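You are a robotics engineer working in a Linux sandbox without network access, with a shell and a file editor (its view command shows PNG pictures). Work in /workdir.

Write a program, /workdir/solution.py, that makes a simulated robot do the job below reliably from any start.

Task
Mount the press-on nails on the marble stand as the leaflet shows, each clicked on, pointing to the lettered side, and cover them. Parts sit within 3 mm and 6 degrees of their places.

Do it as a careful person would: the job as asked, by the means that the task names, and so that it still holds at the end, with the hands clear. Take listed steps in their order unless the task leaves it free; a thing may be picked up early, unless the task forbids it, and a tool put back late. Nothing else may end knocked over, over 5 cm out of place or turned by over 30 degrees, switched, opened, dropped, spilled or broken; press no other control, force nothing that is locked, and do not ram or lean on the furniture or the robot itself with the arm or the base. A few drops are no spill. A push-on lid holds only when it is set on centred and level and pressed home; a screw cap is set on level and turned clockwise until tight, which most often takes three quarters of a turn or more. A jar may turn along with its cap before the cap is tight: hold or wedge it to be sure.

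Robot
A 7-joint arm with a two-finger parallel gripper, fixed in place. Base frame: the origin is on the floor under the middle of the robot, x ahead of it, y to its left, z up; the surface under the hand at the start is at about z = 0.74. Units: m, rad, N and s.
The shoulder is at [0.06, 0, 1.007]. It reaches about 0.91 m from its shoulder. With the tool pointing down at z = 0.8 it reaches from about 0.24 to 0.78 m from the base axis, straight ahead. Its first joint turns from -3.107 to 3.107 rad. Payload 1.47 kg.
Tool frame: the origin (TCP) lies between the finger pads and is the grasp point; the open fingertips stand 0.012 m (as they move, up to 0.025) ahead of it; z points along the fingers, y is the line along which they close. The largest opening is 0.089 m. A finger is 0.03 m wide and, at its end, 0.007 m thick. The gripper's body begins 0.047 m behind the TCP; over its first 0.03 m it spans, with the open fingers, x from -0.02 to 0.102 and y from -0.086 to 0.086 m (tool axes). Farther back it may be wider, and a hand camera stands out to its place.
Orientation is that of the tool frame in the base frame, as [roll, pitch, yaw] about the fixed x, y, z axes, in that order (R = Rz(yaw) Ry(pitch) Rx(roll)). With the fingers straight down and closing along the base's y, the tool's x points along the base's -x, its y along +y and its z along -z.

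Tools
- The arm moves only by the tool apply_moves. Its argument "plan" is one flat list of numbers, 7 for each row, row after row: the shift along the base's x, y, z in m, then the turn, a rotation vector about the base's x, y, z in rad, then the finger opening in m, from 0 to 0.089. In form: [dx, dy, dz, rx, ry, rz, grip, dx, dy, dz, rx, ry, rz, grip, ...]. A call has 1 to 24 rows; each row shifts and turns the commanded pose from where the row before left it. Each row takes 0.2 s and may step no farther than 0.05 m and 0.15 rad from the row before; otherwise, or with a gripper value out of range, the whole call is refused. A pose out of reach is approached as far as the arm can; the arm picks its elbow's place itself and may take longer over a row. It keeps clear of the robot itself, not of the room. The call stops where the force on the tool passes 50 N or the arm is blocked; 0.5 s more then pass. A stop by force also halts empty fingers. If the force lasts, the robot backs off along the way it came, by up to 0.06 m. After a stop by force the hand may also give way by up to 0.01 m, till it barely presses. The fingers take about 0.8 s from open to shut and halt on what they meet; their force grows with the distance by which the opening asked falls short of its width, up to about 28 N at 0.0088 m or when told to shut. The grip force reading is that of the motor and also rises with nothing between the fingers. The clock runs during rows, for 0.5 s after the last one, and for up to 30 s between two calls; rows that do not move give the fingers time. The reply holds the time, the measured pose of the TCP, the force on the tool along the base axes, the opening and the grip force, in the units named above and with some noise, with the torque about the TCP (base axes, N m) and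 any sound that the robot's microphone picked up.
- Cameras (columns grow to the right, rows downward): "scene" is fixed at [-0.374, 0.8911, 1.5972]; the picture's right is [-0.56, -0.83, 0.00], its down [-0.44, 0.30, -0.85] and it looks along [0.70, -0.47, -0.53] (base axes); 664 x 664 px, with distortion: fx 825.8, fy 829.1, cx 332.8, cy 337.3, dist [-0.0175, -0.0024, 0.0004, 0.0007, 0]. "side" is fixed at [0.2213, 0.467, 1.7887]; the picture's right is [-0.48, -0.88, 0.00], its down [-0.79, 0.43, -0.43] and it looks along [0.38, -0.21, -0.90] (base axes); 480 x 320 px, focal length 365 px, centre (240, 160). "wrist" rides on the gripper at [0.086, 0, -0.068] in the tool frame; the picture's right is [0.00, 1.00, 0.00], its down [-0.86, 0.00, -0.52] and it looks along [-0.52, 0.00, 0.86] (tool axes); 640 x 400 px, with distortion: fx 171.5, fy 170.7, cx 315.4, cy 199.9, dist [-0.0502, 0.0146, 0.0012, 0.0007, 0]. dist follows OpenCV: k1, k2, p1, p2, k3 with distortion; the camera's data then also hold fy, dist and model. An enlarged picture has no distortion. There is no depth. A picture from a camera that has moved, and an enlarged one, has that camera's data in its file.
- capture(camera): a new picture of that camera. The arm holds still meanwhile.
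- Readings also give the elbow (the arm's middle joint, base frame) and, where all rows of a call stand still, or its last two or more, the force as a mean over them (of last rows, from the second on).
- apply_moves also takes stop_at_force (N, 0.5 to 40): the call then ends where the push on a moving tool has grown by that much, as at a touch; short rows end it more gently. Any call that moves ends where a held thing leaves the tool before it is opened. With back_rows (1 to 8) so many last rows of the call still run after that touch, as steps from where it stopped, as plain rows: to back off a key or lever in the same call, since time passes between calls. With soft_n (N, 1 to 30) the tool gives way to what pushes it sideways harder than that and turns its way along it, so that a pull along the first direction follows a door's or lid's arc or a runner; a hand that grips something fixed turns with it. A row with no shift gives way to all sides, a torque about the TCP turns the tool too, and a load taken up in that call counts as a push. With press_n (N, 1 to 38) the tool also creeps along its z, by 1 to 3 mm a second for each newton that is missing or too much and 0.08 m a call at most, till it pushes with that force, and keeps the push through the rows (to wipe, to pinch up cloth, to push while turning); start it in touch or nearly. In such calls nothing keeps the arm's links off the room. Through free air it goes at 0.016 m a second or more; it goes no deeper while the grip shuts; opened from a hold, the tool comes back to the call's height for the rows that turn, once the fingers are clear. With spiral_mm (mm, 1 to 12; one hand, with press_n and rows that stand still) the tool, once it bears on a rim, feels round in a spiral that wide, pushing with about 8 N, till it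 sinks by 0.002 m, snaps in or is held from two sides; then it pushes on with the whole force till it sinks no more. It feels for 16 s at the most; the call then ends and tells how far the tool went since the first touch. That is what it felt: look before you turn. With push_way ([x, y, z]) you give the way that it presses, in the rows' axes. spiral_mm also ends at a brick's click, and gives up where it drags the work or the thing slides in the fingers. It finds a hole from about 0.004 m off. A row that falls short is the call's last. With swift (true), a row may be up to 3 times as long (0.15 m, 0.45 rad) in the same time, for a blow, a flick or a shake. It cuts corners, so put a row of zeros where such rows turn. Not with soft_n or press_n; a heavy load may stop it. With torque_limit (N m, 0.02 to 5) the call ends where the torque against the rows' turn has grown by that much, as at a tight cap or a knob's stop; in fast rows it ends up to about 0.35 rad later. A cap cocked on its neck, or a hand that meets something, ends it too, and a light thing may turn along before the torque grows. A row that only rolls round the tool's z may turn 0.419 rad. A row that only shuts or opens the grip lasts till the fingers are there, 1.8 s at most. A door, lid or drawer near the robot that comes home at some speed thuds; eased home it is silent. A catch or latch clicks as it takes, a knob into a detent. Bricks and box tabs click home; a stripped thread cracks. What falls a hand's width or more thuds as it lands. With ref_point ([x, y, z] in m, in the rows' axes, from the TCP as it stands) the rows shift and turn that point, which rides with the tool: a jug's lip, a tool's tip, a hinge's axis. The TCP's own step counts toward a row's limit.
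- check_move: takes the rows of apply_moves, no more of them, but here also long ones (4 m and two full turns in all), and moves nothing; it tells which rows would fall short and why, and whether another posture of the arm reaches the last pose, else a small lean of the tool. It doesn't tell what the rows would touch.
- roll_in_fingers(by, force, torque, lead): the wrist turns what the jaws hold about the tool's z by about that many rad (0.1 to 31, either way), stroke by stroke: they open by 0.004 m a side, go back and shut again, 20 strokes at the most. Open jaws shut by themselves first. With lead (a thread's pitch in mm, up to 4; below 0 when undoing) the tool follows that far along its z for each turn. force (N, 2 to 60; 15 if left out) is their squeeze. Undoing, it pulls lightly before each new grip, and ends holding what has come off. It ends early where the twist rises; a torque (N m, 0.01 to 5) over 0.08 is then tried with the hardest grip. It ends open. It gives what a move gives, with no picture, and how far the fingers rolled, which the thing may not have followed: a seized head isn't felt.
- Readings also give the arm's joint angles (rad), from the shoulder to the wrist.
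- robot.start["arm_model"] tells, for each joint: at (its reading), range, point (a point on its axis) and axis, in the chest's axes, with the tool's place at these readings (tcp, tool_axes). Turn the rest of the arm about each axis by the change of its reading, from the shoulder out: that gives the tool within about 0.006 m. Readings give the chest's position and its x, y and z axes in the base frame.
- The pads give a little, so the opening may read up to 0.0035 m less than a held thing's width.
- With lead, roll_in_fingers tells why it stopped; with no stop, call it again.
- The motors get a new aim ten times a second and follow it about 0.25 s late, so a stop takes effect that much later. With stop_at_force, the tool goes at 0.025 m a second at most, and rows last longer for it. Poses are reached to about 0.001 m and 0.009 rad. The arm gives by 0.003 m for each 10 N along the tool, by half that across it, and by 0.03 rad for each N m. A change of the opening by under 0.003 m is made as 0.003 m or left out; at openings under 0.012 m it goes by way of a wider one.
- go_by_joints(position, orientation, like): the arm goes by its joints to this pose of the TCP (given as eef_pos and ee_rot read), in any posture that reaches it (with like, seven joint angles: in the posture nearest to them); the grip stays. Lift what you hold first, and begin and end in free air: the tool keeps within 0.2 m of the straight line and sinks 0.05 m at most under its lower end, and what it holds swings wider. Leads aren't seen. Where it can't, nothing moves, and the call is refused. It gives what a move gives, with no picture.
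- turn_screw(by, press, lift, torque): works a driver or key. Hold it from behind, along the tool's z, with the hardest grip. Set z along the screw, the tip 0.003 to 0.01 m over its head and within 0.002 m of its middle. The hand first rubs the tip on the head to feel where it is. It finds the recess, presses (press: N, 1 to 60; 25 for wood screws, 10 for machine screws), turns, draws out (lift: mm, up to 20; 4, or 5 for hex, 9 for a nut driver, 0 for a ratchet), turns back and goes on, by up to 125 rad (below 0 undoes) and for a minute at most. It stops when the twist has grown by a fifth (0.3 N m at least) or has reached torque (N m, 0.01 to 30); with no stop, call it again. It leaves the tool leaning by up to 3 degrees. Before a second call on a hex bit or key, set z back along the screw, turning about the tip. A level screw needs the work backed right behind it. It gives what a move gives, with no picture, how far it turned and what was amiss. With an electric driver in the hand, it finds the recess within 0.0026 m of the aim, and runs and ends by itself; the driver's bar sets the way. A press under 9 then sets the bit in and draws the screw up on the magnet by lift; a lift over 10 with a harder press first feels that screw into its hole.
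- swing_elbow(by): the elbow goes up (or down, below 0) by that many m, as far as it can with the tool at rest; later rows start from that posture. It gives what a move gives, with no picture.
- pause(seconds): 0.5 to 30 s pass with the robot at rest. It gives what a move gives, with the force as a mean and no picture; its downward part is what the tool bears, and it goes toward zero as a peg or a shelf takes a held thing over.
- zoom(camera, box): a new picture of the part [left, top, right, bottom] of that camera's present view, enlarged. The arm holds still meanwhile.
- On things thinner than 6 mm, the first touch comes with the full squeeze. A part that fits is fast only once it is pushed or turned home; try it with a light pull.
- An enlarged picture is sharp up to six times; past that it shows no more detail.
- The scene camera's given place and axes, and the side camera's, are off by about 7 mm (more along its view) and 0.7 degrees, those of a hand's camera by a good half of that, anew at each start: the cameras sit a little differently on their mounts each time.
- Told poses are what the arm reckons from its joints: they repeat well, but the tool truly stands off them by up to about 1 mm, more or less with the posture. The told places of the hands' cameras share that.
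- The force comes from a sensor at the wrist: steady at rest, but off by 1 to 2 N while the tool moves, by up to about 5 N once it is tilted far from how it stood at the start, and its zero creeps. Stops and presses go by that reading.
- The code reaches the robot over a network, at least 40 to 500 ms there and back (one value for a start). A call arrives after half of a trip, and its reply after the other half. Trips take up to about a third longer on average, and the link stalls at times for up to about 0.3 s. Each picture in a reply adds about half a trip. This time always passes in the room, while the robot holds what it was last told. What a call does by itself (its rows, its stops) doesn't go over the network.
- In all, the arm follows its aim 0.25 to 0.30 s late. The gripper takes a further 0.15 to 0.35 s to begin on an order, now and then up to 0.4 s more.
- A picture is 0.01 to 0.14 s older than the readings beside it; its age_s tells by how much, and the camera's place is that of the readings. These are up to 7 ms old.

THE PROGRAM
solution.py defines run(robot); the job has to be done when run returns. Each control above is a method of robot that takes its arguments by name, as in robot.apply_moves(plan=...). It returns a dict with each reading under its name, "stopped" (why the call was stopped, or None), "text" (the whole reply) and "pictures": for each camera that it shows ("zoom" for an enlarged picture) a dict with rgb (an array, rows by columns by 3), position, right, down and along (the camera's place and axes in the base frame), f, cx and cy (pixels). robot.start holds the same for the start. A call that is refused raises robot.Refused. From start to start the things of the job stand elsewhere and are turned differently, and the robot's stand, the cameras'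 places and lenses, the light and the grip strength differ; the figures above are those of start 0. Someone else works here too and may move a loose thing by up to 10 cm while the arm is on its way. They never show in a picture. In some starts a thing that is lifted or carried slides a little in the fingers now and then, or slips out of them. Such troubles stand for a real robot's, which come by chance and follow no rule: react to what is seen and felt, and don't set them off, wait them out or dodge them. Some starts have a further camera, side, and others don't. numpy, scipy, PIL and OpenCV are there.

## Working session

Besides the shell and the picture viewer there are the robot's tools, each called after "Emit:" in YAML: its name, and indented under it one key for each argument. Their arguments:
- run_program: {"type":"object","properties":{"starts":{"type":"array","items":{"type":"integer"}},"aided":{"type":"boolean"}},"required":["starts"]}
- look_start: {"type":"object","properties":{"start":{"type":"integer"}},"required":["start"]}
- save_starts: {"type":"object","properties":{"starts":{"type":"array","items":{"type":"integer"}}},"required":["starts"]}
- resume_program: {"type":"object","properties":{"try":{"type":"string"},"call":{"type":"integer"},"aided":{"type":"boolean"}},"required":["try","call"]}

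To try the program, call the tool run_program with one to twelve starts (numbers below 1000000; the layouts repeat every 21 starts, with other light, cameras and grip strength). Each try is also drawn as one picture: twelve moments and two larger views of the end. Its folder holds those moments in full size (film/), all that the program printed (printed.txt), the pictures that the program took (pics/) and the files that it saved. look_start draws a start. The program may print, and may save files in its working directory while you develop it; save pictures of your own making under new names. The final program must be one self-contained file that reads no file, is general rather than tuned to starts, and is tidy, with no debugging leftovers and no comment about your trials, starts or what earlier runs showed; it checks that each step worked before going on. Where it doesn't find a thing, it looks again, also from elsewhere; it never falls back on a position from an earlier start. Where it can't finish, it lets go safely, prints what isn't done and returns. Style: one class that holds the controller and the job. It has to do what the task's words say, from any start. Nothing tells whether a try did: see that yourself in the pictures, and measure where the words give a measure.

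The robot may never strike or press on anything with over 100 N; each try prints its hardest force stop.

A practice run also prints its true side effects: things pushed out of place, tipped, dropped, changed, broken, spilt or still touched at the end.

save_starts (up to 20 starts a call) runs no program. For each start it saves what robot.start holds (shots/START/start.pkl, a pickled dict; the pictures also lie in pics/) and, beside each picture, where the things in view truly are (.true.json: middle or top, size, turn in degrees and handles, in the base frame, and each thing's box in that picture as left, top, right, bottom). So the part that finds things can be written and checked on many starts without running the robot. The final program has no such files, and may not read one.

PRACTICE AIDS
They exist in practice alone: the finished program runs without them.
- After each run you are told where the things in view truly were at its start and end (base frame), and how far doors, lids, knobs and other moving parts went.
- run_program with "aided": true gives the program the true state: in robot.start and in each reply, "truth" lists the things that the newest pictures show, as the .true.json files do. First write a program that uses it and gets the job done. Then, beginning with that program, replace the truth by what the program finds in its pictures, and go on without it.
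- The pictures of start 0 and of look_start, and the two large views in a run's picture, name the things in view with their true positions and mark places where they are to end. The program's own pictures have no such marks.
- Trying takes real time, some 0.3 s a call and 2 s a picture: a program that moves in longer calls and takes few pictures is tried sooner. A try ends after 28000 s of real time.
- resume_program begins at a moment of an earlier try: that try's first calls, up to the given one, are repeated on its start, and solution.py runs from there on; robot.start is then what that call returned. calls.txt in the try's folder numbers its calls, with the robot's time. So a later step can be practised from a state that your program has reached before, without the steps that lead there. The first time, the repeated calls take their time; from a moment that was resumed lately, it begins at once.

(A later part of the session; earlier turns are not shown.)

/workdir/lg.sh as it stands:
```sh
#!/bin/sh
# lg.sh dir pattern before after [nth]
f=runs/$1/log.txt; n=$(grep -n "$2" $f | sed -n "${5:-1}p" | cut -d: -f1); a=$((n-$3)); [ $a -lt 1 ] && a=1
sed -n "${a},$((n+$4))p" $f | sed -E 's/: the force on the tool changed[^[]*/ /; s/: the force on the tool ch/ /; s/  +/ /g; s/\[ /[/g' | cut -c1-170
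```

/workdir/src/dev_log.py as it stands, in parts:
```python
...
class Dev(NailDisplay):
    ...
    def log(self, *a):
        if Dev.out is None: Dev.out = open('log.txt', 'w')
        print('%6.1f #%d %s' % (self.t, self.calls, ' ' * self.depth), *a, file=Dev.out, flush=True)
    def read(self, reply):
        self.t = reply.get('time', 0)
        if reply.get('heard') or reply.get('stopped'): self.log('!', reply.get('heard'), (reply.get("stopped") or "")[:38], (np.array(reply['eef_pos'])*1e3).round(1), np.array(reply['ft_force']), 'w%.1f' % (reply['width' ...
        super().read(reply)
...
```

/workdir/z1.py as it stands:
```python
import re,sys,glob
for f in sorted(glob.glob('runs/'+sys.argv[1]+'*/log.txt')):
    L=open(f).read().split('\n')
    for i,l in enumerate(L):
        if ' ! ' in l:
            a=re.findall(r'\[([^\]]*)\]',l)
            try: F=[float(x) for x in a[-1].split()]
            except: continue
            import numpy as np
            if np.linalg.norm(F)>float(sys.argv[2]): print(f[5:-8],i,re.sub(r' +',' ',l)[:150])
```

```bash
cd /workdir; ./lg.sh 020_start9 "arm was held up" 16 8; ./lg.sh 020_start1 "no clear route" 10 14;  python3 z1.py 020 12 | grep -v snap | head -30
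```

```text
1208.0 #1002 ! None stopped in row 11: the force on the to [392.3 -302.7 770.1] [0.7 -0.4 -0.3] w17.0
1210.2 #1004 ! None stopped in row 3: the force on the too [392.3 -302.7 770.1] [0.6 -0.5 -0.1] w17.0
1211.2 #1005 feel_down 25.0 True [0.4 0. -9.4] [0.6 -0.4 -0.2]
1211.2 #1005 release 0.01
1217.6 #1010 inspect [red] [392.6 -299.7 748.3]
1222.7 #1016 recognise [v117 v118] <red [385.6 -304.7 745. ] rpy[80.1 -1.7 119. ] s0.72> d [-4.46 -0.19 -0.46] 
1222.7 #1016 note <red [385.6 -304.7 745. ] rpy[80.1 -1.7 119. ] s0.72> [v117 v118]
1222.7 #1016 fit red [v117 v118] s0.71 d [0. 0. 0.] [-0. 0. -0.03]
1222.7 #1016 -> True cpu 0.0
1222.7 #1016 mount <pink [398. -69.1 746.5] rpy[90.3 -1.7 -148.7] s0.92>
1222.7 #1016 plan <pink [398. -69.1 746.5] rpy[90.3 -1.7 -148.7] s0.92>
1222.7 #1016 -> grasp(w30.0 o42.0 tcp[381.8 -47.2 767.2] lean-58 put26 c2.3) cpu 1.7
1222.7 #1016 shift <pink [398. -69.1 746.5] rpy[90.3 -1.7 -148.7] s0.92> grasp(w30.0 o42.0 tcp[381.8 -47.2 767.2] lean-58 put26 c2.3)
1222.7 #1016 pick <pink [398. -69.1 746.5] rpy[90.3 -1.7 -148.7] s0.92> grasp(w30.0 o42.0 tcp[381.8 -47.2 767.2] lean-58 put26 c2.3)
1241.0 #1026 REFUSED go_by_joints it found no way there; nothing [-1.33 -0.84 1.61 2.62 1.12 0.02 0.33] [-0.79 -1.45 1.86 2.93 1.08 0.55 0.92] [0.53 -0.05 0.93] [0.38 -0.
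1245.0 #1027 retreat
1250.4 #1030 SETBACK the arm was held up on its way
1250.4 #1030 SETBACK the arm was held up on its way
1250.4 #1030 SETBACK the arm was held up on its way
1250.4 #1030 let_go
1250.4 #1030 mount <red [385.6 -304.7 745.8] rpy[80.1 -1.7 119. ] s0.72>
1250.4 #1030 plan <red [385.6 -304.7 745.8] rpy[80.1 -1.7 119. ] s0.72>
1250.4 #1030 -> grasp(w33.0 o45.0 tcp[404.3 -291.5 768.9] lean22 put-58 c1.9) cpu 2.0
1250.4 #1030 shift <red [385.6 -304.7 745.8] rpy[80.1 -1.7 119. ] s0.72> grasp(w33.0 o45.0 tcp[404.3 -291.5 768.9] lean22 put-58 c1.9)
1250.4 #1030 pick <red [385.6 -304.7 745.8] rpy[80.1 -1.7 119. ] s0.72> grasp(w33.0 o45.0 tcp[404.3 -291.5 768.9] lean22 put-58 c1.9)
1565.4 #1241 pick <cover [548.7 108.3 762.6] rpy[0. 0. -87.4] s0.76> grasp(w16.0 o28.0 tcp[548.7 108.3 856.7] lean-0 putNone c0.1)
1576.9 #1248 recognise [v168] <cover [554.1 109.3 762.6] rpy[0. 0. -85.8] s0.55> d [5.4 0.99 0. ] dyaw 1.6
1576.9 #1248 refit v168 <cover [554.2 109.2 762.6] rpy[0. 0. -86.5] s0.52> d [5.54 0.94 0. ] [0. 0. 0.9]
1576.9 #1249 face_cover v169 <cover [553.9 109.3 762.6] rpy[0. 0. -89.1] s0.55> d [-0.2 -0. 0. ] [0. 0. -3.3]
1581.6 #1253 reach 5s [553.9 109.3 882. ] err [-0.31 -0.28 0.4 ] [-0.03 -0.17 -0.16]
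1584.3 #1255 reach 3s [553.9 109.3 861.7] err [-0.11 -0.08 0.19] [-0.03 -0.17 -0.16]
1587.5 #1257 feel_down 5.2 False [0.2 0. -5.5] [-0.2 -0.3 -0.5]
1588.7 #1258 hold [-0.37 -0.06 93.79] w16.3 <cover [553.9 109.2 762.6] rpy[-0.2 0. 90.7] s0.76>
1590.0 #1259 insert 0
1590.0 #1259 retreat
1593.9 #1262 SETBACK no clear route was found
1593.9 #1262 SETBACK no clear route was found
1593.9 #1262 let_go
1595.2 #1263 set_aside 0 0.025
1604.5 #1271 reach 7s [420.4 139.9 868.4] err [-0.27 -0.24 -0.15] [0.09 0. 0.11]
1613.5 #1273 ! None stopped in row 14: the force on the to [420.3 139.1 833.1] [0.2 -0.9 -0.4] w16.1
1616.1 #1275 ! None stopped in row 3: the force on the too [420.3 139.1 833. ] [0.2 -0.4 -0.4] w16.1
1617.2 #1276 feel_down 50.0 True [0.3 -0.6 -35.2] [-0.2 -0.6 -0.4]
1617.2 #1276 release 0.01
1620.9 #1279 search
1626.3 #1284 search
1626.3 #1284 survey
1661.5 #1314 REFUSED go_by_joints it found no way there; nothing [-1.02 -0.75 1.01 2.12 0.59 1.54 2.58] [-0.78 -0.73 1.11 2.04 0.61 1.54 2.59] [0.41 0.13 1.03] [0.37 0.26
1665.4 #1317 fit board [v171 v172 v173 ..] s0.56 d [0.55 -0.41 0. ] [0. 0. 1.35]
1665.4 #1317 fit board [v171 v172 v173 ..] s0.73 d [-0.03 1.16 0. ] [0. 0. -2.01]
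```

```bash
cd /workdir; cat > z2.py <<'E'
import re,sys,glob
for f in sorted(glob.glob('runs/'+sys.argv[1]+'*/log.txt')):
    L=open(f).read().split('\n')
    for i,l in enumerate(L):
        if ' ! ' in l and 'force on' in l:
            k=i
            while ' ! ' in L[k]: k+=1
            if 'feel_down' not in L[k]:
                print(f[5:-8],i); print('\n'.join('   '+re.sub(r' +',' ',x)[:150] for x in L[i-2:k+1]))
E
python3 z2.py 020 | head -80
```

```text
020_start1 591
   1128.5 #871 set_aside 0.4538
   1133.9 #874 CHAOS drop <pink [388.5 99.8 767.6] rpy[ -6.9 -1.1 179.5] s0.88>
   1135.6 #875 ! None stopped in row 3: the force on the too [408.8 138. 767.3] [0. 0.1 4.3] w38.4
   1136.7 #876 SETBACK the pink nail was dropped on purpose
020_start7 428
    972.2 #698 feel_down 4.9 False [ 0.1 0.3 -5.5] [ 0.8 -0.5 0.5]
    974.3 #700 reach 2s [360.2 379.5 776. ] err [-0.17 0.16 0.63] [ 0.22 0.15 -0.11]
    976.1 #701 ! None stopped in row 1: the force on the too [360.4 379.5 778.1] [0.2 0. 0.6] w17.3
    976.1 #701 hold [-0.06 0.21 36.71] w17.3 <holder [360.4 379.5 741.4] rpy[ -0.1 -0.3 164.6] s0.87>
020_start9 688
   1320.5 #1085 reach 2s [ 376.9 -296.7 767.9] err [-0.1 0.22 -0.16] [ 0.21 0.05 -0.01]
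   1321.9 #1086 hold [-10.35 2.65 32.17] w10.7 <red [ 390. -313.8 747. ] rpy[ 79.5 12.9 -161.1] s0.79>
   1323.2 #1087 ! None stopped in row 3: the force on the too [ 380. -297.5 788.1] [ 0.4 -0.1 -0.6] w4.4
   1323.2 #1087 SETBACK the red nail slipped out of the fingers
```

```bash
cd /workdir; sed -n 408,432p runs/020_start7/log.txt | sed -E 's/ +/ /g' | cut -c1-170; echo; sed -n 672,692p runs/020_start9/log.txt | sed -E 's/ +/ /g' | cut -c1-170; python3 z2.py 019 | head -40;  python3 z2.py 018 | head -40;  python3 z2.py 017 | head -40
```

```text
 926.5 #666 set_aside 0.5934
 935.6 #671 reach 2s [343.5 389.6 795.6] err [-0.13 0.06 -0.32] [ 0.02 0.08 -0.13]
 938.7 #672 ! None stopped in row 12: the force on the to [343.4 390.5 786. ] [ 0.4 -0.5 0.9] w17.6
 941.2 #674 ! None stopped in row 3: the force on the too [343.5 390. 786. ] [ 0.3 -0.2 0.8] w17.6
 942.3 #675 feel_down 25.0 True [ 0.3 0.3 -9.3] [ 0.7 -0.2 0.8]
 942.3 #675 release 0.01
 949.4 #680 inspect [holder] [360.1 380.3 764.2]
 956.4 #687 recognise [v94 v95] <holder [359.9 379.5 741.4] rpy[-0.3 0.3 -0.5] s0.87> d [-0.02 -0.31 1.59] 
 956.4 #687 note <holder [359.9 379.5 741.4] rpy[-0.3 0.3 -0.5] s0.87> [v94 v95]
 956.4 #687 fit holder [v94 v95] s0.84 d [-0. -0.02 0. ] [ 0. 0. -0.08]
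 956.4 #687 -> True cpu 0.0
 956.4 #687 mount <holder [360. 379.5 741.8] rpy[ 0. 0. -0.5] s0.87>
 956.4 #687 plan <holder [360. 379.5 741.8] rpy[ 0. 0. -0.5] s0.87>
 956.4 #687 -> grasp(w19.7 o31.7 tcp[360. 379.5 776.3] lean-0 putNone c0.1) cpu 0.1
 956.4 #687 pick <holder [360. 379.5 741.8] rpy[ 0. 0. -0.5] s0.87> grasp(w19.7 o31.7 tcp[360. 379.5 776.3] lean-0 putNone c0.1)
 962.8 #692 recognise [v96] <holder [360.2 379.5 741.4] rpy[ 0. 0. -0.1] s0.74> d [ 0.23 -0. 0. ] dyaw 0.4
 962.8 #692 refit v96 <holder [360.2 379.5 741.4] rpy[ 0. 0. -0.8] s0.77> d [0.22 0. 0. ] [ 0. 0. -0.3]
 965.5 #694 reach 3s [360.2 379.5 828.8] err [-0.17 0.26 0.4 ] [ 0.22 0.15 -0.11]
 969.3 #696 reach 4s [360.2 379.5 781. ] err [ 0.13 -0.24 -0.07] [-0.16 -0.17 -0.11]
 972.2 #698 feel_down 4.9 False [ 0.1 0.3 -5.5] [ 0.8 -0.5 0.5]
 974.3 #700 reach 2s [360.2 379.5 776. ] err [-0.17 0.16 0.63] [ 0.22 0.15 -0.11]
 976.1 #701 ! None stopped in row 1: the force on the too [360.4 379.5 778.1] [0.2 0. 0.6] w17.3
 976.1 #701 hold [-0.06 0.21 36.71] w17.3 <holder [360.4 379.5 741.4] rpy[ -0.1 -0.3 164.6] s0.87>
 977.4 #702 insert -2
 982.7 #706 fit stand [v97] s0.67 d [-0.68 -0.77 2.48] [0. 0. 0.12]

1295.3 #1069 note <red [ 388. -314.3 745.3] rpy[ 79.5 12.9 -160.8] s0.79> [v121 v122]
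1295.3 #1069 fit red [v121 v122] s0.78 d [-0. 0. 0.] [-0. -0. 0.03]
1295.3 #1069 -> True cpu 0.0
1295.3 #1069 mount <red [ 388. -314.3 746. ] rpy[ 79.5 12.9 -160.7] s0.79>
1295.3 #1069 plan <red [ 388. -314.3 746. ] rpy[ 79.5 12.9 -160.7] s0.79>
1295.3 #1069 -> grasp(w33.1 o45.1 tcp[ 378.4 -295.9 766.8] lean6 put-62 c4.5) cpu 4.7
1295.3 #1069 shift <red [ 388. -314.3 746. ] rpy[ 79.5 12.9 -160.7] s0.79> grasp(w33.1 o45.1 tcp[ 378.4 -295.9 766.8] lean6 put-62 c4.5)
1295.3 #1069 pick <red [ 388. -314.3 746. ] rpy[ 79.5 12.9 -160.7] s0.79> grasp(w33.1 o45.1 tcp[ 378.4 -295.9 766.8] lean6 put-62 c4.5)
1308.8 #1075 recognise [v123] <red [ 386.3 -315.2 745.3] rpy[ 79.5 12.9 -161.1] s0.66> d [-1.55 -0.81 0. ] dyaw -0.4
1308.8 #1075 refit v123 <red [ 386.4 -315.1 745.3] rpy[ 79.5 12.9 -160.9] s0.65> d [-1.58 -0.8 0. ] [-0. -0. -0.2]
1311.0 #1077 reach 2s [ 376.9 -296.7 790.9] err [-0.1 0.52 -0.1 ] [ 0.1 0. -0.01]
1313.4 #1079 reach 2s [ 376.9 -296.7 771.1] err [0.2 0.02 0.56] [-0.29 -0.08 -0.02]
1315.6 #1080 ! None stopped in row 8: the force on the too [ 377.1 -297.3 765.5] [ 0.5 -0.2 -0.4] w44.8
1317.7 #1082 ! None stopped in row 2: the force on the too [ 377.1 -297.2 765.5] [ 0.4 -0.4 -0.1] w44.8
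1318.7 #1083 feel_down 10.9 True [-0.1 -0.5 -6.2] [ 0.4 -0.2 -0.1]
1320.5 #1085 reach 2s [ 376.9 -296.7 767.9] err [-0.1 0.22 -0.16] [ 0.21 0.05 -0.01]
1321.9 #1086 hold [-10.35 2.65 32.17] w10.7 <red [ 390. -313.8 747. ] rpy[ 79.5 12.9 -161.1] s0.79>
1323.2 #1087 ! None stopped in row 3: the force on the too [ 380. -297.5 788.1] [ 0.4 -0.1 -0.6] w4.4
1323.2 #1087 SETBACK the red nail slipped out of the fingers
1323.2 #1087 SETBACK the red nail slipped out of the fingers
1323.2 #1087 let_go
019_start19 95
    245.8 #193 let_go
    248.4 #194 set_aside 0
    251.9 #197 ! None stopped in row 1: the force on the too [ 390. -220.6 797.2] [ 0.7 -0.3 -0.2] w18.0
    251.9 #197 SETBACK the hand met something on its way
017_start10 785
   1805.9 #1290 in_hand v187 [0.47 0.45 0.44 0.43 0.28 0.51] [ 0.76 -0.05 0. ] [ 0.1 -0. 29.5]
   1805.9 #1290 -> <cover [537.4 165.8 760.1] rpy[ 0. 0. -83.9] s0.00> cpu 0.3
   1809.5 #1291 ! None stopped in row 3: the force on the too [537.5 166. 907.7] [-0.1 0.3 -0.9] w16.1
   1809.5 #1291 SETBACK the hand met something on its way
017_start16 290
    593.1 #511 reach 6s [370. 352.5 782.9] err [ 0.26 0.34 -0.34] [ 0.06 0.17 -0.17]
    595.8 #513 feel_down 4.7 False [ 0. 0.1 -4.5] [-0.6 0.4 0.6]
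    597.4 #514 ! None stopped in row 1: the force on the too [370.4 353. 778.9] [-0.7 0.6 0.6] w17.3
    597.4 #514 hold [-0.07 0.02 35.54] w17.3 <holder [370.4 353. 743.4] rpy[ -0.2 -0. -120.3] s0.75>
017_start16 298
    608.4 #522 in_hand v101 [0.59 0.6 0.59 0.4 0.35] [-0.68 -0.31 -0. ] [ 0. -1.3 0. ]
    608.4 #522 -> <holder [544. -77.3 760.7] rpy[ 0. 0. -88.6] s0.00> cpu 0.1
    610.9 #523 ! None stopped in row 3: the force on the too [544.8 -76.4 845.2] [-0.3 0.6 0.6] w17.3
    610.9 #523 SETBACK the hand met something on its way
017_start6 457
    982.0 #723 bear [-0.4 0.4 -0.5] [-0.8 0.2 35.6 -0.12 -0.13 0.02]
    983.2 #724 bear [-0.2 0.3 -0.7] [-1.1 0.6 38.5 -0.05 -0.09 0.02]
    984.4 #725 ! None stopped in row 2: the force on the too [593.8 0.1 823.9] [-0.7 0.1 3.2] w13.7
    984.4 #725 bear [-1.9 0.8 -5.3] [-0.7 0.1 3.2 0.02 -0.06 0.02]
017_start7 561
   1140.9 #895 let_go
   1142.3 #896 set_aside 0
   1144.8 #898 ! None stopped in row 1: the force on the too [425.3 300.1 803. ] [ 0.6 -1.6 5.5] w6.5
   1144.8 #898 SETBACK the hand met something on its way
```

```bash
cd /workdir; cat runs/020_start12/printed.txt; sed -n 1,110p runs/020_start12/log.txt | sed -E 's/ +/ /g; s/\[ /[/g' | grep -v " fit \(board\|leaflet\)" | cut -c1-150
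```

```text
Setback: the stand was not felt.
Setback: not found: holder, red, pink, white, purple, blue, cover.
Setback: not found: holder, red, pink, white, purple, blue, cover.
forced drop holder
Setback: the holder was dropped on purpose.
Setback: the holder slipped out of the fingers.
Setback: the holder slipped out of the fingers.
forced drop white
Setback: the white nail was dropped on purpose.
forced drop white
Setback: the white nail was dropped on purpose.
Setback: the white nail cannot be reached.
Setback: the white nail cannot be reached.
Not done: the white nail is not mounted; the cover is not on.
t 2727 calls 1768 pics 234 cpu 224
 0.0 #0 search
 0.0 #0 survey
 24.1 #20 REFUSED go_by_joints it found no way there; nothing [-0.95 -0.65 1.31 1.87 0.69 1.38 2.44] [-0.77 -0.73 1.12 2.04 0.61 1.54 2.44] [0.43 0.32
 38.2 #31 fit marble [v1 v2 v3 ..] s0.57 d [-0.33 0.41 0. ] [0. 0. 1.65]
 38.2 #31 fit stand [v1 v2 v3 ..] s0.92 d [-0.86 4.67 0. ] [0. 0. 0.8] mount [1.71 -3.65 3.75 -0.15 0.74 0.45]
 38.2 #31 calibrate
 57.6 #40 reach 6s [546.7 40.6 804.8] err [-0.4 0. -0.2] 
 66.1 #43 feel_down 26.0 False [0.3 0. -26. ] [0.2 0.1 0.5]
 66.1 #43 SETBACK the stand was not felt
 66.1 #43 SETBACK the stand was not felt
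 66.1 #43 SETBACK the stand was not felt
 66.1 #43 let_go
 66.1 #43 search
 66.1 #43 survey
 119.6 #80 fit marble [v9 v10 v11 ..] s0.70 d [2.13 -0.76 0. ] [0. 0. -2.01]
 119.6 #80 fit stand [v9 v10 v11 ..] s0.99 d [-0.91 0.76 0. ] [0. 0. 0.19] mount [5.1 -2.52 3.48 0.04 0.38 0.31]
 119.6 #80 calibrate
 137.4 #88 reach 6s [471.2 10.1 804.9] err [-0.2 0.3 -0.1] 
 141.4 #89 ! None stopped in row 16: the force on the to [471.4 10.2 791.5] [-0.1 0.1 0.6] w0.0
 144.0 #91 ! None stopped in row 3: the force on the too [471.4 10.2 791.5] [-0.1 -0.2 0.3] w0.0
 145.3 #92 feel_down 26.0 True [0.4 -0.2 -13.3] [-0.3 -0.1 0.2]
 190.2 #122 refit v17 <stand [469.6 32.9 740. ] rpy[0. 0. -89.7] s1.00> d [-1.61 0.94 -0.06] [0. 0. 0.1]
 190.2 #122 refit v18 <stand [468.4 35.3 740. ] rpy[0. 0. -89.9] s1.00> d [-2.77 3.3 -0.1 ] [0. 0. -0.]
 190.2 #122 refit v19 <stand [468.2 34.6 740.3] rpy[0. 0. -89.7] s0.99> d [-3.06 2.62 0.28] [0. 0. 0.1]
 190.2 #122 refit v20 <stand [471.1 33.1 740.2] rpy[0. 0. -89.9] s1.00> d [-0.08 1.12 0.13] [0. 0. -0.1]
 190.2 #122 refit v21 <stand [472.7 34.9 739.9] rpy[0. 0. -89.9] s1.00> d [1.47 2.92 -0.17] [0. 0. -0.1]
 190.2 #122 refit v22 <stand [470.2 33.1 740. ] rpy[0. 0. -89.7] s1.00> d [-1.02 1.13 -0.09] [0. 0. 0.1]
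 190.2 #122 refit v23 <stand [468.8 33.2 740.5] rpy[0. 0. -89.8] s1.00> d [-2.38 1.18 0.46] [0. 0. 0.]
 190.2 #122 refit v24 <stand [470.4 32.9 740.1] rpy[0. 0. -89.8] s0.99> d [-0.85 0.87 0.05] [0. 0. 0.]
 190.2 #122 fit stand [v17 v18 v19 ..] s1.00 d [-1.08 2.95 0. ] [0. 0. 0.36] mount [5.7 -1.29 3.78 0.35 0.77 0.09]
 190.2 #122 refit v16 <fingertips [471.2 9.1 876.9] rpy[179.9 0.1 -179.8] s0.64> d [-0.04 -0.96 -0. ] [0. 0. 0.]
 190.2 #122 fit stand [v17 v18 v19 ..] s0.97 d [0.18 0.82 0. ] [0. 0. 0.03] mount [6.69 -1.38 3.99 0.28 0.72 0.03]
 190.2 #122 inspect [cover] [521.4 175.7 815.1]
 199.8 #126 inspect [cover] [608.8 298.6 815.1]
 207.4 #131 inspect [cover] [669.6 278.5 815.1]
 210.8 #134 inspect [cover] [616.3 331. 815.1]
 217.7 #140 recognise [v28 v29] <cover [652.6 327.6 680.3] rpy[-3.8 -6.1 4.5] s0.44> d [1.9 -0.35 -18.72] 
 217.7 #140 recognise [v28 v29] <cover [626.9 335.4 697. ] rpy[19.3 0.4 74.7] s0.43> d [8.5 -2.89 -5.64] 
 227.8 #147 recognise [v30 v31] <cover [659.8 341.1 674.9] rpy[8.7 -8.1 -3.5] s0.37> d [-0.97 -0.63 -15.06] 
 227.8 #147 recognise [v30 v31] <cover [657.3 353.9 700.2] rpy[18.3 -5.5 -0.8] s0.37> d [0.4 -0.6 7.72] 
 239.3 #154 recognise [v32 v33] <cover [659.1 319.9 674.7] rpy[-5.4 -8.6 -2.8] s0.38> d [-0.99 -0.97 -12.73] 
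 239.3 #154 recognise [v32 v33] <cover [640. 313.5 696.4] rpy[13.8 -0.3 152.8] s0.47> d [-0.74 0.89 7.89] 
 239.3 #154 inspect [cover] [675.4 311.7 815.1]
 244.1 #157 inspect [cover] [622.2 444.4 815.1]
 252.5 #163 recognise [v35 v36] <cover [656.7 504.8 675.6] rpy[3.1 3.2 11.2] s0.30> d [7.41 15.6 -27.26] 
 252.5 #163 recognise [v35 v36] <cover [659.8 474.4 682.4] rpy[18. -1.1 -177.7] s0.31> d [6.01 11.6 -23.88] 
 268.4 #172 recognise [v37 v38] <cover [667.4 509.5 680.4] rpy[2.8 -8.9 16.2] s0.35> d [-3.36 -0.67 -8.92] 
 268.4 #172 recognise [v37 v38] <cover [640.8 495.7 681.9] rpy[14.4 3.8 99.5] s0.34> d [-2.22 0.13 -8.95] 
 268.4 #172 SETBACK no clear view was found
 272.4 #174 inspect [cover] [629. 476.6 815.1]
 278.9 #180 recognise [v39 v40] <cover [658.3 503.1 674.3] rpy[-1. 3.8 -25.7] s0.39> d [10.44 1.55 -23.5 ] 
 278.9 #180 recognise [v39 v40] <cover [650. 496.4 682.4] rpy[7.1 -0.9 137. ] s0.41> d [4.34 1.76 -15.79] 
 295.6 #189 recognise [v41 v42] <cover [665.4 500.7 674.1] rpy[-2.3 -2.3 16.4] s0.28> d [-0.1 1.48 -13.53] 
 295.6 #189 recognise [v41 v42] <cover [613.1 445.5 740. ] rpy[82. -4. 139.4] s0.37> d [0.13 0.19 -12.15] 
 295.6 #189 SETBACK no clear view was found
 299.4 #191 SETBACK not found: holder, red, pink, white, purple, blue, cover
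 299.4 #191 let_go
 299.4 #191 search
 299.4 #191 check_seats
 334.2 #222 seats best 0.22972972972972974
 334.2 #222 survey
 336.8 #224 REFUSED go_by_joints it found no way there; nothing [-1.36 -0.78 1.51 2.28 0.89 1.13 2.77] [-0.89 -0.79 1.25 2.31 0.87 1.15 2.7 ] [0.47 0.
 339.9 #225 REFUSED go_by_joints it found no way there; nothing [-1.07 -1.2 1.22 2.27 1.15 1.49 2.52] [-0.61 -0.79 1.13 2.21 0.86 1.18 2.63] [0.42 0.2
 342.8 #226 REFUSED go_by_joints it found no way there; nothing [-1.07 -1.55 0.96 2.15 1.41 1.9 2.35] [-0.48 -0.7 1.15 2.01 0.84 1.16 2.57] [0.37 0.33
 390.4 #259 REFUSED go_by_joints it found no way there; nothing [-1.06 -0.8 0.89 2.21 0.62 1.48 2.57] [-0.77 -0.83 0.89 2.21 0.62 1.53 2.56] [0.42 0.0
 393.7 #260 REFUSED go_by_joints it found no way there; nothing [-1.17 -1.27 0.91 2.16 0.93 1.89 2.24] [-0.58 -0.77 1.01 2.12 0.61 1.54 2.57] [0.37 0.
 397.3 #263 inspect [cover] [625.4 313. 815.1]
 411.1 #271 recognise [v55 v56] <cover [647.3 316.7 674.1] rpy[-9. -3.2 -18.3] s0.47> d [4.95 5.14 -26.08] 
 411.1 #271 recognise [v55 v56] <cover [633.1 305.6 700.6] rpy[20.8 4.7 133.9] s0.46> d [6.18 4.22 -3.64] 
 420.1 #277 recognise [v57 v58] <cover [648.1 327.3 675. ] rpy[0.3 1.9 -14.4] s0.37> d [0.98 -0.9 -12.89] 
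 420.1 #277 recognise [v57 v58] <cover [637.8 312.5 696.2] rpy[13.6 -7.8 177.2] s0.42> d [-0.83 2.36 5.66] 
 430.0 #284 recognise [v59 v60] <cover [649.5 328.5 680.5] rpy[1.1 4.3 -2.2] s0.38> d [2.88 -1. -7.58] 
 430.0 #284 recognise [v59 v60] <cover [660.4 311.2 676.9] rpy[14. -6. -128.7] s0.45> d [-1.2 0.69 -13.58] 
 430.0 #284 inspect [cover] [686.2 292.8 815.1]
 438.8 #290 recognise [v61 v62] <cover [652.9 327.9 682.3] rpy[1.7 2.2 -3.2] s0.47> d [-4.13 2.4 -19.87] 
 438.8 #290 recognise [v61 v62] <cover [714.6 289.3 749.2] rpy[90. 6.3 -121. ] s0.37> d [-9.42 4.83 -27.9 ] 
 449.3 #297 recognise [v63 v64] <cover [645.5 328.6 672.5] rpy[0.1 3.6 -11.6] s0.40> d [1.5 0.98 -16.69] 
 449.3 #297 recognise [v63 v64] <cover [636.5 314.6 696.8] rpy[14.3 0.3 139.5] s0.40> d [-0.34 2.55 5.42] 
 458.3 #303 recognise [v65 v66] <cover [644.3 316. 674.2] rpy[-9.9 4.3 11.5] s0.40> d [-0.64 0.91 -14.02] 
 458.3 #303 recognise [v65 v66] <cover [622.3 331. 700.3] rpy[19. -5.1 100.5] s0.42> d [-0.31 0.47 9.02] 
 458.3 #303 inspect [cover] [638.5 458.5 815.1]
 466.5 #309 recognise [v67 v68] <cover [665.3 507.2 680.6] rpy[7.1 -5.4 2.7] s0.40> d [4.29 5. -19.22] 
 466.5 #309 recognise [v67 v68] <cover [649.3 483.9 682.5] rpy[13.2 3.2 133.2] s0.40> d [4.52 5.88 -18.47] 
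 484.5 #318 recognise [v69 v70] <cover [657.5 501.7 680. ] rpy[-1.2 -0.1 -2.7] s0.28> d [-3.19 -0.11 -8.04] 
 484.5 #318 recognise [v69 v70] <cover [639.8 494.7 683.1] rpy[14.4 4.3 99.9] s0.35> d [-3.31 -0.08 -7.52] 
 484.5 #318 SETBACK no clear view was found
 488.5 #320 inspect [cover] [598.5 476.9 815.1]
 492.6 #324 SETBACK not found: holder, red, pink, white, purple, blue, cover
 492.6 #324 let_go
 492.6 #324 search
 492.6 #324 check_seats
 527.3 #352 seats best 0.22522522522522523
 527.3 #352 survey
 571.9 #385 REFUSED go_by_joints it found no way there; nothing [-1.1 -0.73 1.16 2.01 0.56 1.6 2.44] [-0.89 -0.69 1.26 1.93 0.57 1.59 2.48] [0.42 0.16
 575.7 #388 inspect [cover] [638.8 54.9 815.1]
```

```bash
cd /workdir; sed -n 110,118p runs/020_start12/log.txt | sed -E 's/ +/ /g; s/\[ /[/g' | cut -c1-150; python3 dbg.py 020_start12 9 10 11 12 13 14 15 24 25 raw; cat u7.py | head -30
```

```text
 575.7 #388 inspect [cover] [638.8 54.9 815.1]
 589.7 #396 recognise [v84 v85] <cover [633.5 55.9 740.4] rpy[0.8 3.7 -0.1] s0.82> d [-2.38 -0.55 3.76] 
 589.7 #396 note <cover [633.5 55.9 740.4] rpy[0.8 3.7 -0.1] s0.82> [v84 v85]
 589.7 #396 fit cover [v84 v85] s0.74 d [0.24 -0.08 0. ] [0. 0. -0.57]
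 589.7 #397 face_cover v86 <cover [636.8 54.8 740.1] rpy[0. 0. -90.6] s0.82> d [-1.7 0.02 0. ] [0. 0. -0.6]
 589.7 #397 -> True cpu 0.3
 589.7 #397 inspect [holder] [529.4 425. 762.1]
 600.1 #405 recognise [v87 v88] <holder [527.8 425.6 748.2] rpy[0.1 -0.2 -2.2] s0.84> d [-0.47 -0.13 2.21] 
 600.1 #405 note <holder [527.8 425.6 748.2] rpy[0.1 -0.2 -2.2] s0.84> [v87 v88]
from dbg import *
import sys,re
from scipy.optimize import least_squares
def things(v):
    T=v.truth; return T['things'] if isinstance(T,dict) else T
def corr(j,v,t,reach=4):
    P,px,n=j.outline(v,t); off,seen=j.edges(v,px,n,reach,.08); k=seen&(abs(off)<2.5)
    return (P[k]-t.place)@t.axes,px[k]+off[k,None]*n[k],n[k]
def gather(run):
    j=None; L=open('runs/'+run+'/log.txt').read()
    n0=int(re.findall(r'fit stand \[v(\d+) [^\n]*mount',L)[-1]); V=[]
    for n in range(n0-1,n0+8): j,v=load(run,n,j); V.append(v)
    s=pose('stand',j.stand.place,j.stand.axes); j.fit(s,V[1:],(4,4,0,0,0,2),(20,14,10,7,5,4,4),calibrate=True); m0=j.mount_error.copy(); D=[]
    for v in V[1:]:
        c=pose('stand',s.place,s.axes); j.fit(c,[v],(3,3,3,1,1,2),(8,5,4)); D.append((v,)+corr(j,v,c))
    t=pose('fingertips',V[0].tcp,V[0].tool); j.fit(t,[V[0]],(2,2,0,0,0,0),(24,16,10,6,4),V[0].tool); F=(V[0],)+corr(j,V[0],t)
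    H=[]; table=j.table
    for a,b,rest in re.findall(r'recognise \[v(\d+) v(\d+)\] <holder ([^\n]*)',L):
        x=[float(q) for q in re.findall(r'-?\d+\.\d*',rest)]
        if abs(x[3])+abs(x[4])>8 or x[6]<.7: continue
        for n in (a,b):
            j,v=load(run,int(n),j); h=pose('holder',np.array(x[:3])*MM,np.eye(3))
            T=min([q for q in things(v) if q['name']=='nail tip holder'],key=lambda q:np.linalg.norm(q['centre']-middle(h)),default=None)
            if T is None or np.linalg.norm(T['centre']-middle(h))>.01: continue
            if j.fit(h,[v],(2,2,2,0,0,0),(8,5,4))>.6: H.append((v,)+corr(j,v,h)+(np.array(T['centre'])-(0,0,.023),))
    return dict(m0=m0,s=s,D=D,F=F,H=H,table=table,true=[x for x in things(V[1]) if 'marble' in x['name']][0])
if __name__=='__main__':
    out={}
    for run in ['016_start%d'%s for s in range(6)]+['017_start%d'%s for s in range(6,18)]:
        g=gather(run)
```

View /workdir/m.png

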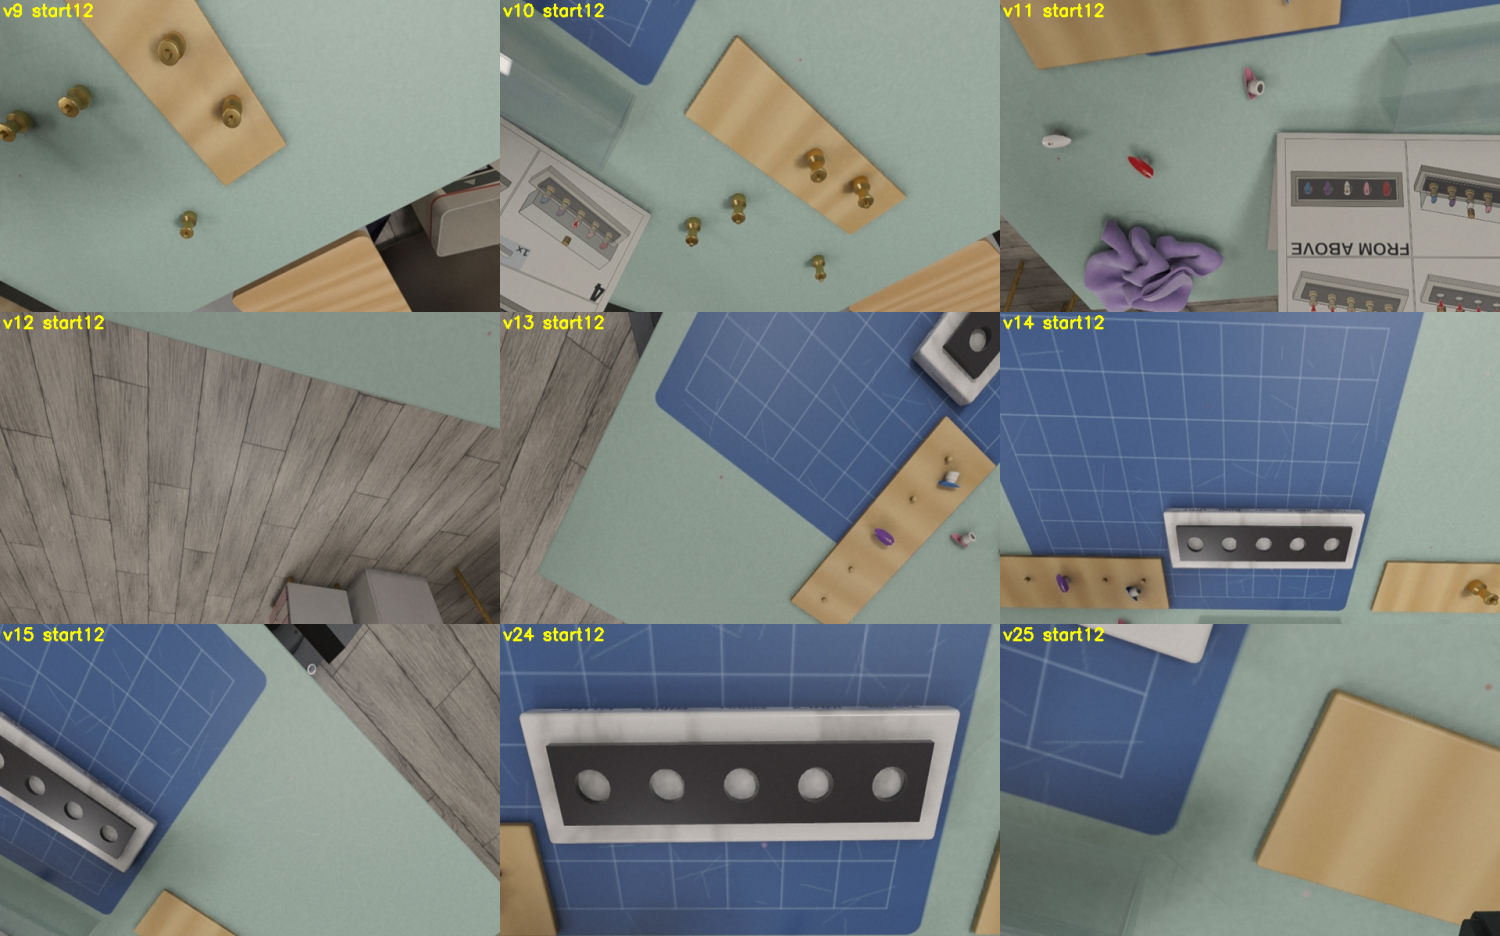

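```bash
cd /workdir; grep -n "CHAOS drop <white" runs/020_start12/log.txt; n=$(grep -n "CHAOS drop <white" runs/020_start12/log.txt | tail -1 | cut -d: -f1); sed -n "$((n-3)),\$p" runs/020_start12/log.txt | sed -E 's/ +/ /g; s/\[ /[/g' | grep -v " fit \| reach \| ! \|feel_down\|refit" | cut -c1-150 | head -120
```

```text
645:1699.1 #1146    CHAOS drop <white [ 371.9 -143.8  802.2] rpy[ -0.1   0.  135.5] s0.93>
900:2312.1 #1551    CHAOS drop <white [455.2  35.6 827.7] rpy[  -0.1    0.5 -179.7] s0.87>
2307.7 #1548 hold [0.09 0.02 27.65] w13.7 <white [331.6 27.4 740.2] rpy[0. 0. 177.8] s0.87>
2309.1 #1549 insert 0
2312.1 #1551 CHAOS drop <white [455.2 35.6 827.7] rpy[-0.1 0.5 -179.7] s0.87>
2314.8 #1553 SETBACK the white nail was dropped on purpose
2314.8 #1553 SETBACK the white nail was dropped on purpose
2314.8 #1553 let_go
2314.8 #1553 search
2314.8 #1553 check_seats
2320.4 #1558 seats best 0.35542168674698793
2326.2 #1563 inspect [white] [522.2 39. 750.1]
2338.2 #1571 recognise [v210 v211] <white [520.8 46.1 745.9] rpy[-35.3 -54.6 131.2] s0.88> d [-3.07 -0.36 2.83] 
2338.2 #1571 note <white [520.8 46.1 745.9] rpy[-35.3 -54.6 131.2] s0.88> [v210 v211]
2338.2 #1571 -> True cpu 0.0
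2338.2 #1571 mount <white [520.8 46.1 745.5] rpy[-35.3 -54.6 131.2] s0.88>
2338.2 #1571 plan <white [520.8 46.1 745.5] rpy[-35.3 -54.6 131.2] s0.88>
2338.2 #1571 make_room <white [520.8 46.1 745.5] rpy[-35.3 -54.6 131.2] s0.88>
2338.2 #1571 nudge <white [520.8 46.1 745.5] rpy[-35.3 -54.6 131.2] s0.88>
2366.5 #1582 inspect [white] [515.3 23.3 750.2]
2376.9 #1590 recognise [v212 v213] <white [520.7 44.9 744.9] rpy[-34.9 -54.5 130.1] s0.85> d [-4.15 1.04 2.77] 
2376.9 #1590 note <white [520.7 44.9 744.9] rpy[-34.9 -54.5 130.1] s0.85> [v212 v213]
2376.9 #1590 -> True cpu 0.0
2376.9 #1590 mount <white [520.7 44.9 745.4] rpy[-34.9 -54.5 130. ] s0.85>
2376.9 #1590 plan <white [520.7 44.9 745.4] rpy[-34.9 -54.5 130. ] s0.85>
2376.9 #1590 make_room <white [520.7 44.9 745.4] rpy[-34.9 -54.5 130. ] s0.85>
2376.9 #1590 nudge <white [520.7 44.9 745.4] rpy[-34.9 -54.5 130. ] s0.85>
2408.1 #1603 inspect [white] [515. 22.2 750.2]
2418.5 #1611 recognise [v214 v215] <white [521.4 43.3 744.9] rpy[-35.2 -54.5 127.9] s0.86> d [-3.88 0.87 2.91] 
2418.5 #1611 note <white [521.4 43.3 744.9] rpy[-35.2 -54.5 127.9] s0.86> [v214 v215]
2418.5 #1611 -> True cpu 0.0
2418.5 #1611 mount <white [521.4 43.3 745.4] rpy[-35.2 -54.5 127.9] s0.86>
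2418.5 #1611 plan <white [521.4 43.3 745.4] rpy[-35.2 -54.5 127.9] s0.86>
2418.5 #1611 make_room <white [521.4 43.3 745.4] rpy[-35.2 -54.5 127.9] s0.86>
2418.5 #1611 nudge <white [521.4 43.3 745.4] rpy[-35.2 -54.5 127.9] s0.86>
2450.0 #1625 inspect [white] [515.1 48.3 750.2]
2458.2 #1632 recognise [v216 v217] <white [521.7 43.8 745.3] rpy[-35.3 -54.5 127.3] s0.85> d [-2.93 0.32 4.54] 
2458.2 #1632 note <white [521.7 43.8 745.3] rpy[-35.3 -54.5 127.3] s0.85> [v216 v217]
2458.2 #1632 -> True cpu 0.0
2458.2 #1632 mount <white [521.7 43.8 745.5] rpy[-35.3 -54.5 127.4] s0.85>
2458.2 #1632 plan <white [521.7 43.8 745.5] rpy[-35.3 -54.5 127.4] s0.85>
2458.2 #1632 make_room <white [521.7 43.8 745.5] rpy[-35.3 -54.5 127.4] s0.85>
2458.2 #1632 nudge <white [521.7 43.8 745.5] rpy[-35.3 -54.5 127.4] s0.85>
2482.9 #1642 inspect [white] [515.6 21.1 750.2]
2491.1 #1649 recognise [v218 v219] <white [522.3 43.1 745.7] rpy[-35.1 -55.1 126.2] s0.85> d [-3.33 0.31 3.94] 
2491.1 #1649 note <white [522.3 43.1 745.7] rpy[-35.1 -55.1 126.2] s0.85> [v218 v219]
2491.1 #1649 -> True cpu 0.0
2491.1 #1649 mount <white [522.3 43.1 745.6] rpy[-35.1 -55.1 126.3] s0.85>
2491.1 #1649 plan <white [522.3 43.1 745.6] rpy[-35.1 -55.1 126.3] s0.85>
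2491.1 #1649 make_room <white [522.3 43.1 745.6] rpy[-35.1 -55.1 126.3] s0.85>
2491.1 #1649 nudge <white [522.3 43.1 745.6] rpy[-35.1 -55.1 126.3] s0.85>
2519.3 #1660 inspect [white] [516.1 20.4 750.2]
2525.4 #1666 recognise [v220 v221] <white [519.3 30.8 745.4] rpy[-33.6 -55.2 136.7] s0.87> d [-0.52 0.43 5.74] 
2525.4 #1666 note <white [519.3 30.8 745.4] rpy[-33.6 -55.2 136.7] s0.87> [v220 v221]
2525.4 #1666 -> True cpu 0.0
2525.4 #1666 mount <white [519.2 30.8 745.4] rpy[-33.6 -55.2 136.8] s0.87>
2525.4 #1666 plan <white [519.2 30.8 745.4] rpy[-33.6 -55.2 136.8] s0.87>
2525.4 #1666 make_room <white [519.2 30.8 745.4] rpy[-33.6 -55.2 136.8] s0.87>
2525.4 #1666 nudge <white [519.2 30.8 745.4] rpy[-33.6 -55.2 136.8] s0.87>
2557.4 #1678 inspect [white] [514.9 8.2 750.2]
2569.2 #1687 recognise [v222 v223] <white [520.9 28.5 745.3] rpy[-35.5 -54.6 135.1] s0.89> d [-3.73 0.6 3.97] 
2569.2 #1687 note <white [520.9 28.5 745.3] rpy[-35.5 -54.6 135.1] s0.89> [v222 v223]
2569.2 #1687 -> True cpu 0.0
2569.2 #1687 mount <white [520.9 28.5 745.5] rpy[-35.5 -54.6 135.1] s0.89>
2569.2 #1687 plan <white [520.9 28.5 745.5] rpy[-35.5 -54.6 135.1] s0.89>
2569.2 #1687 make_room <white [520.9 28.5 745.5] rpy[-35.5 -54.6 135.1] s0.89>
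2569.2 #1687 nudge <white [520.9 28.5 745.5] rpy[-35.5 -54.6 135.1] s0.89>
2595.8 #1697 inspect [white] [515.6 33.5 750.2]
2603.9 #1704 recognise [v224 v225] <white [520.5 28.5 744.9] rpy[-35.6 -54.1 135.2] s0.91> d [-3.08 0.42 4.75] 
2603.9 #1704 note <white [520.5 28.5 744.9] rpy[-35.6 -54.1 135.2] s0.91> [v224 v225]
2603.9 #1704 -> True cpu 0.0
2603.9 #1704 mount <white [520.6 28.5 745.4] rpy[-35.6 -54.1 135.2] s0.91>
2603.9 #1704 plan <white [520.6 28.5 745.4] rpy[-35.6 -54.1 135.2] s0.91>
2603.9 #1704 make_room <white [520.6 28.5 745.4] rpy[-35.6 -54.1 135.2] s0.91>
2603.9 #1704 nudge <white [520.6 28.5 745.4] rpy[-35.6 -54.1 135.2] s0.91>
2636.5 #1718 inspect [white] [515.5 5.8 750.2]
2643.7 #1724 recognise [v226 v227] <white [518. 16.1 745.6] rpy[-35. -54.8 141.4] s0.88> d [-1.5 -1.82 4.42] 
2643.7 #1724 note <white [518. 16.1 745.6] rpy[-35. -54.8 141.4] s0.88> [v226 v227]
2643.7 #1724 -> True cpu 0.0
2643.7 #1724 mount <white [518. 16.1 745.5] rpy[-35. -54.8 141.4] s0.88>
2643.7 #1724 plan <white [518. 16.1 745.5] rpy[-35. -54.8 141.4] s0.88>
2643.7 #1724 make_room <white [518. 16.1 745.5] rpy[-35. -54.8 141.4] s0.88>
2643.7 #1724 nudge <white [518. 16.1 745.5] rpy[-35. -54.8 141.4] s0.88>
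2643.7 #1724 SETBACK the white nail cannot be reached
2643.7 #1724 SETBACK the white nail cannot be reached
2643.7 #1724 SETBACK the white nail cannot be reached
2643.7 #1724 let_go
2643.7 #1724 search
2658.2 #1729 inspect [white] [475.6 101.1 750.1]
2661.5 #1732 inspect [white] [478.1 146.2 750.1]
2667.1 #1736 inspect [white] [522.1 7.5 750.1]
2677.2 #1744 recognise [v231 v232] <white [518.9 16.5 745.4] rpy[-35. -54.7 142.1] s0.86> d [-2.67 -0.3 4.51] 
2677.2 #1744 note <white [518.9 16.5 745.4] rpy[-35. -54.7 142.1] s0.86> [v231 v232]
2677.2 #1744 -> True cpu 0.0
2677.2 #1744 mount <white [518.9 16.5 745.5] rpy[-35. -54.7 142.1] s0.86>
2677.2 #1744 plan <white [518.9 16.5 745.5] rpy[-35. -54.7 142.1] s0.86>
2677.2 #1744 make_room <white [518.9 16.5 745.5] rpy[-35. -54.7 142.1] s0.86>
2677.2 #1744 nudge <white [518.9 16.5 745.5] rpy[-35. -54.7 142.1] s0.86>
2706.6 #1758 inspect [white] [514.8 21.7 750.2]
2715.6 #1766 recognise [v233 v234] <white [518.7 17.1 745.1] rpy[-34.9 -54.7 141.2] s0.88> d [-7.62 4.52 -0.22] 
2715.6 #1766 note <white [518.7 17.1 745.1] rpy[-34.9 -54.7 141.2] s0.88> [v233 v234]
2715.6 #1766 -> True cpu 0.0
2715.6 #1766 mount <white [518.7 17.1 745.4] rpy[-34.9 -54.7 141.2] s0.88>
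2715.6 #1766 plan <white [518.7 17.1 745.4] rpy[-34.9 -54.7 141.2] s0.88>
2715.6 #1766 make_room <white [518.7 17.1 745.4] rpy[-34.9 -54.7 141.2] s0.88>
2715.6 #1766 nudge <white [518.7 17.1 745.4] rpy[-34.9 -54.7 141.2] s0.88>
2715.6 #1766 SETBACK the white nail cannot be reached
2715.6 #1766 SETBACK the white nail cannot be reached
2715.6 #1766 SETBACK the white nail cannot be reached
2715.6 #1766 let_go
```

```bash
cd /workdir; ./lg.sh 020_start12 " nudge " 0 9 1;  ./lg.sh 020_start12 " nudge " 0 7 2; ./lg.sh 020_start12 " nudge " 0 7 5; python3 dbg.py 020_start12 210 211 212 220 221 233
```

```text
2338.2 #1571 nudge <white [520.8 46.1 745.5] rpy[-35.3 -54.6 131.2] s0.88>
2358.9 #1578 reach 4s [535.6 73.9 770.5] err [0.01 0.04 0.05] [-0.08 0.06 0.11]
2366.5 #1582 inspect [white] [515.3 23.3 750.2]
2376.9 #1590 recognise [v212 v213] <white [520.7 44.9 744.9] rpy[-34.9 -54.5 130.1] s0.85> d [-4.15 1.04 2.77] 
2376.9 #1590 note <white [520.7 44.9 744.9] rpy[-34.9 -54.5 130.1] s0.85> [v212 v213]
2376.9 #1590 fit white [v212 v213] s0.86 d [0.01 -0.01 0. ] [-0. -0. -0.03]
2376.9 #1590 -> True cpu 0.0
2376.9 #1590 mount <white [520.7 44.9 745.4] rpy[-34.9 -54.5 130. ] s0.85>
2376.9 #1590 plan <white [520.7 44.9 745.4] rpy[-34.9 -54.5 130. ] s0.85>
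2376.9 #1590 make_room <white [520.7 44.9 745.4] rpy[-34.9 -54.5 130. ] s0.85>
2376.9 #1590 nudge <white [520.7 44.9 745.4] rpy[-34.9 -54.5 130. ] s0.85>
2400.7 #1599 reach 4s [535.4 72.7 770.5] err [-0.15 -0.45 -0.35] [0.05 0.07 0.08]
2408.1 #1603 inspect [white] [515. 22.2 750.2]
2418.5 #1611 recognise [v214 v215] <white [521.4 43.3 744.9] rpy[-35.2 -54.5 127.9] s0.86> d [-3.88 0.87 2.91] 
2418.5 #1611 note <white [521.4 43.3 744.9] rpy[-35.2 -54.5 127.9] s0.86> [v214 v215]
2418.5 #1611 fit white [v214 v215] s0.85 d [0.01 -0. 0. ] [-0. 0. -0.05]
2418.5 #1611 -> True cpu 0.0
2418.5 #1611 mount <white [521.4 43.3 745.4] rpy[-35.2 -54.5 127.9] s0.86>
2491.1 #1649 nudge <white [522.3 43.1 745.6] rpy[-35.1 -55.1 126.3] s0.85>
2511.5 #1656 reach 4s [533.1 62.7 766.5] err [-0.07 -0.08 -0.6 ] [0.03 0.08 -0.08]
2519.3 #1660 inspect [white] [516.1 20.4 750.2]
2525.4 #1666 recognise [v220 v221] <white [519.3 30.8 745.4] rpy[-33.6 -55.2 136.7] s0.87> d [-0.52 0.43 5.74] 
2525.4 #1666 note <white [519.3 30.8 745.4] rpy[-33.6 -55.2 136.7] s0.87> [v220 v221]
2525.4 #1666 fit white [v220 v221] s0.87 d [-0.01 0. 0. ] [-0. -0. 0.07]
2525.4 #1666 -> True cpu 0.0
2525.4 #1666 mount <white [519.2 30.8 745.4] rpy[-33.6 -55.2 136.8] s0.87>
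```

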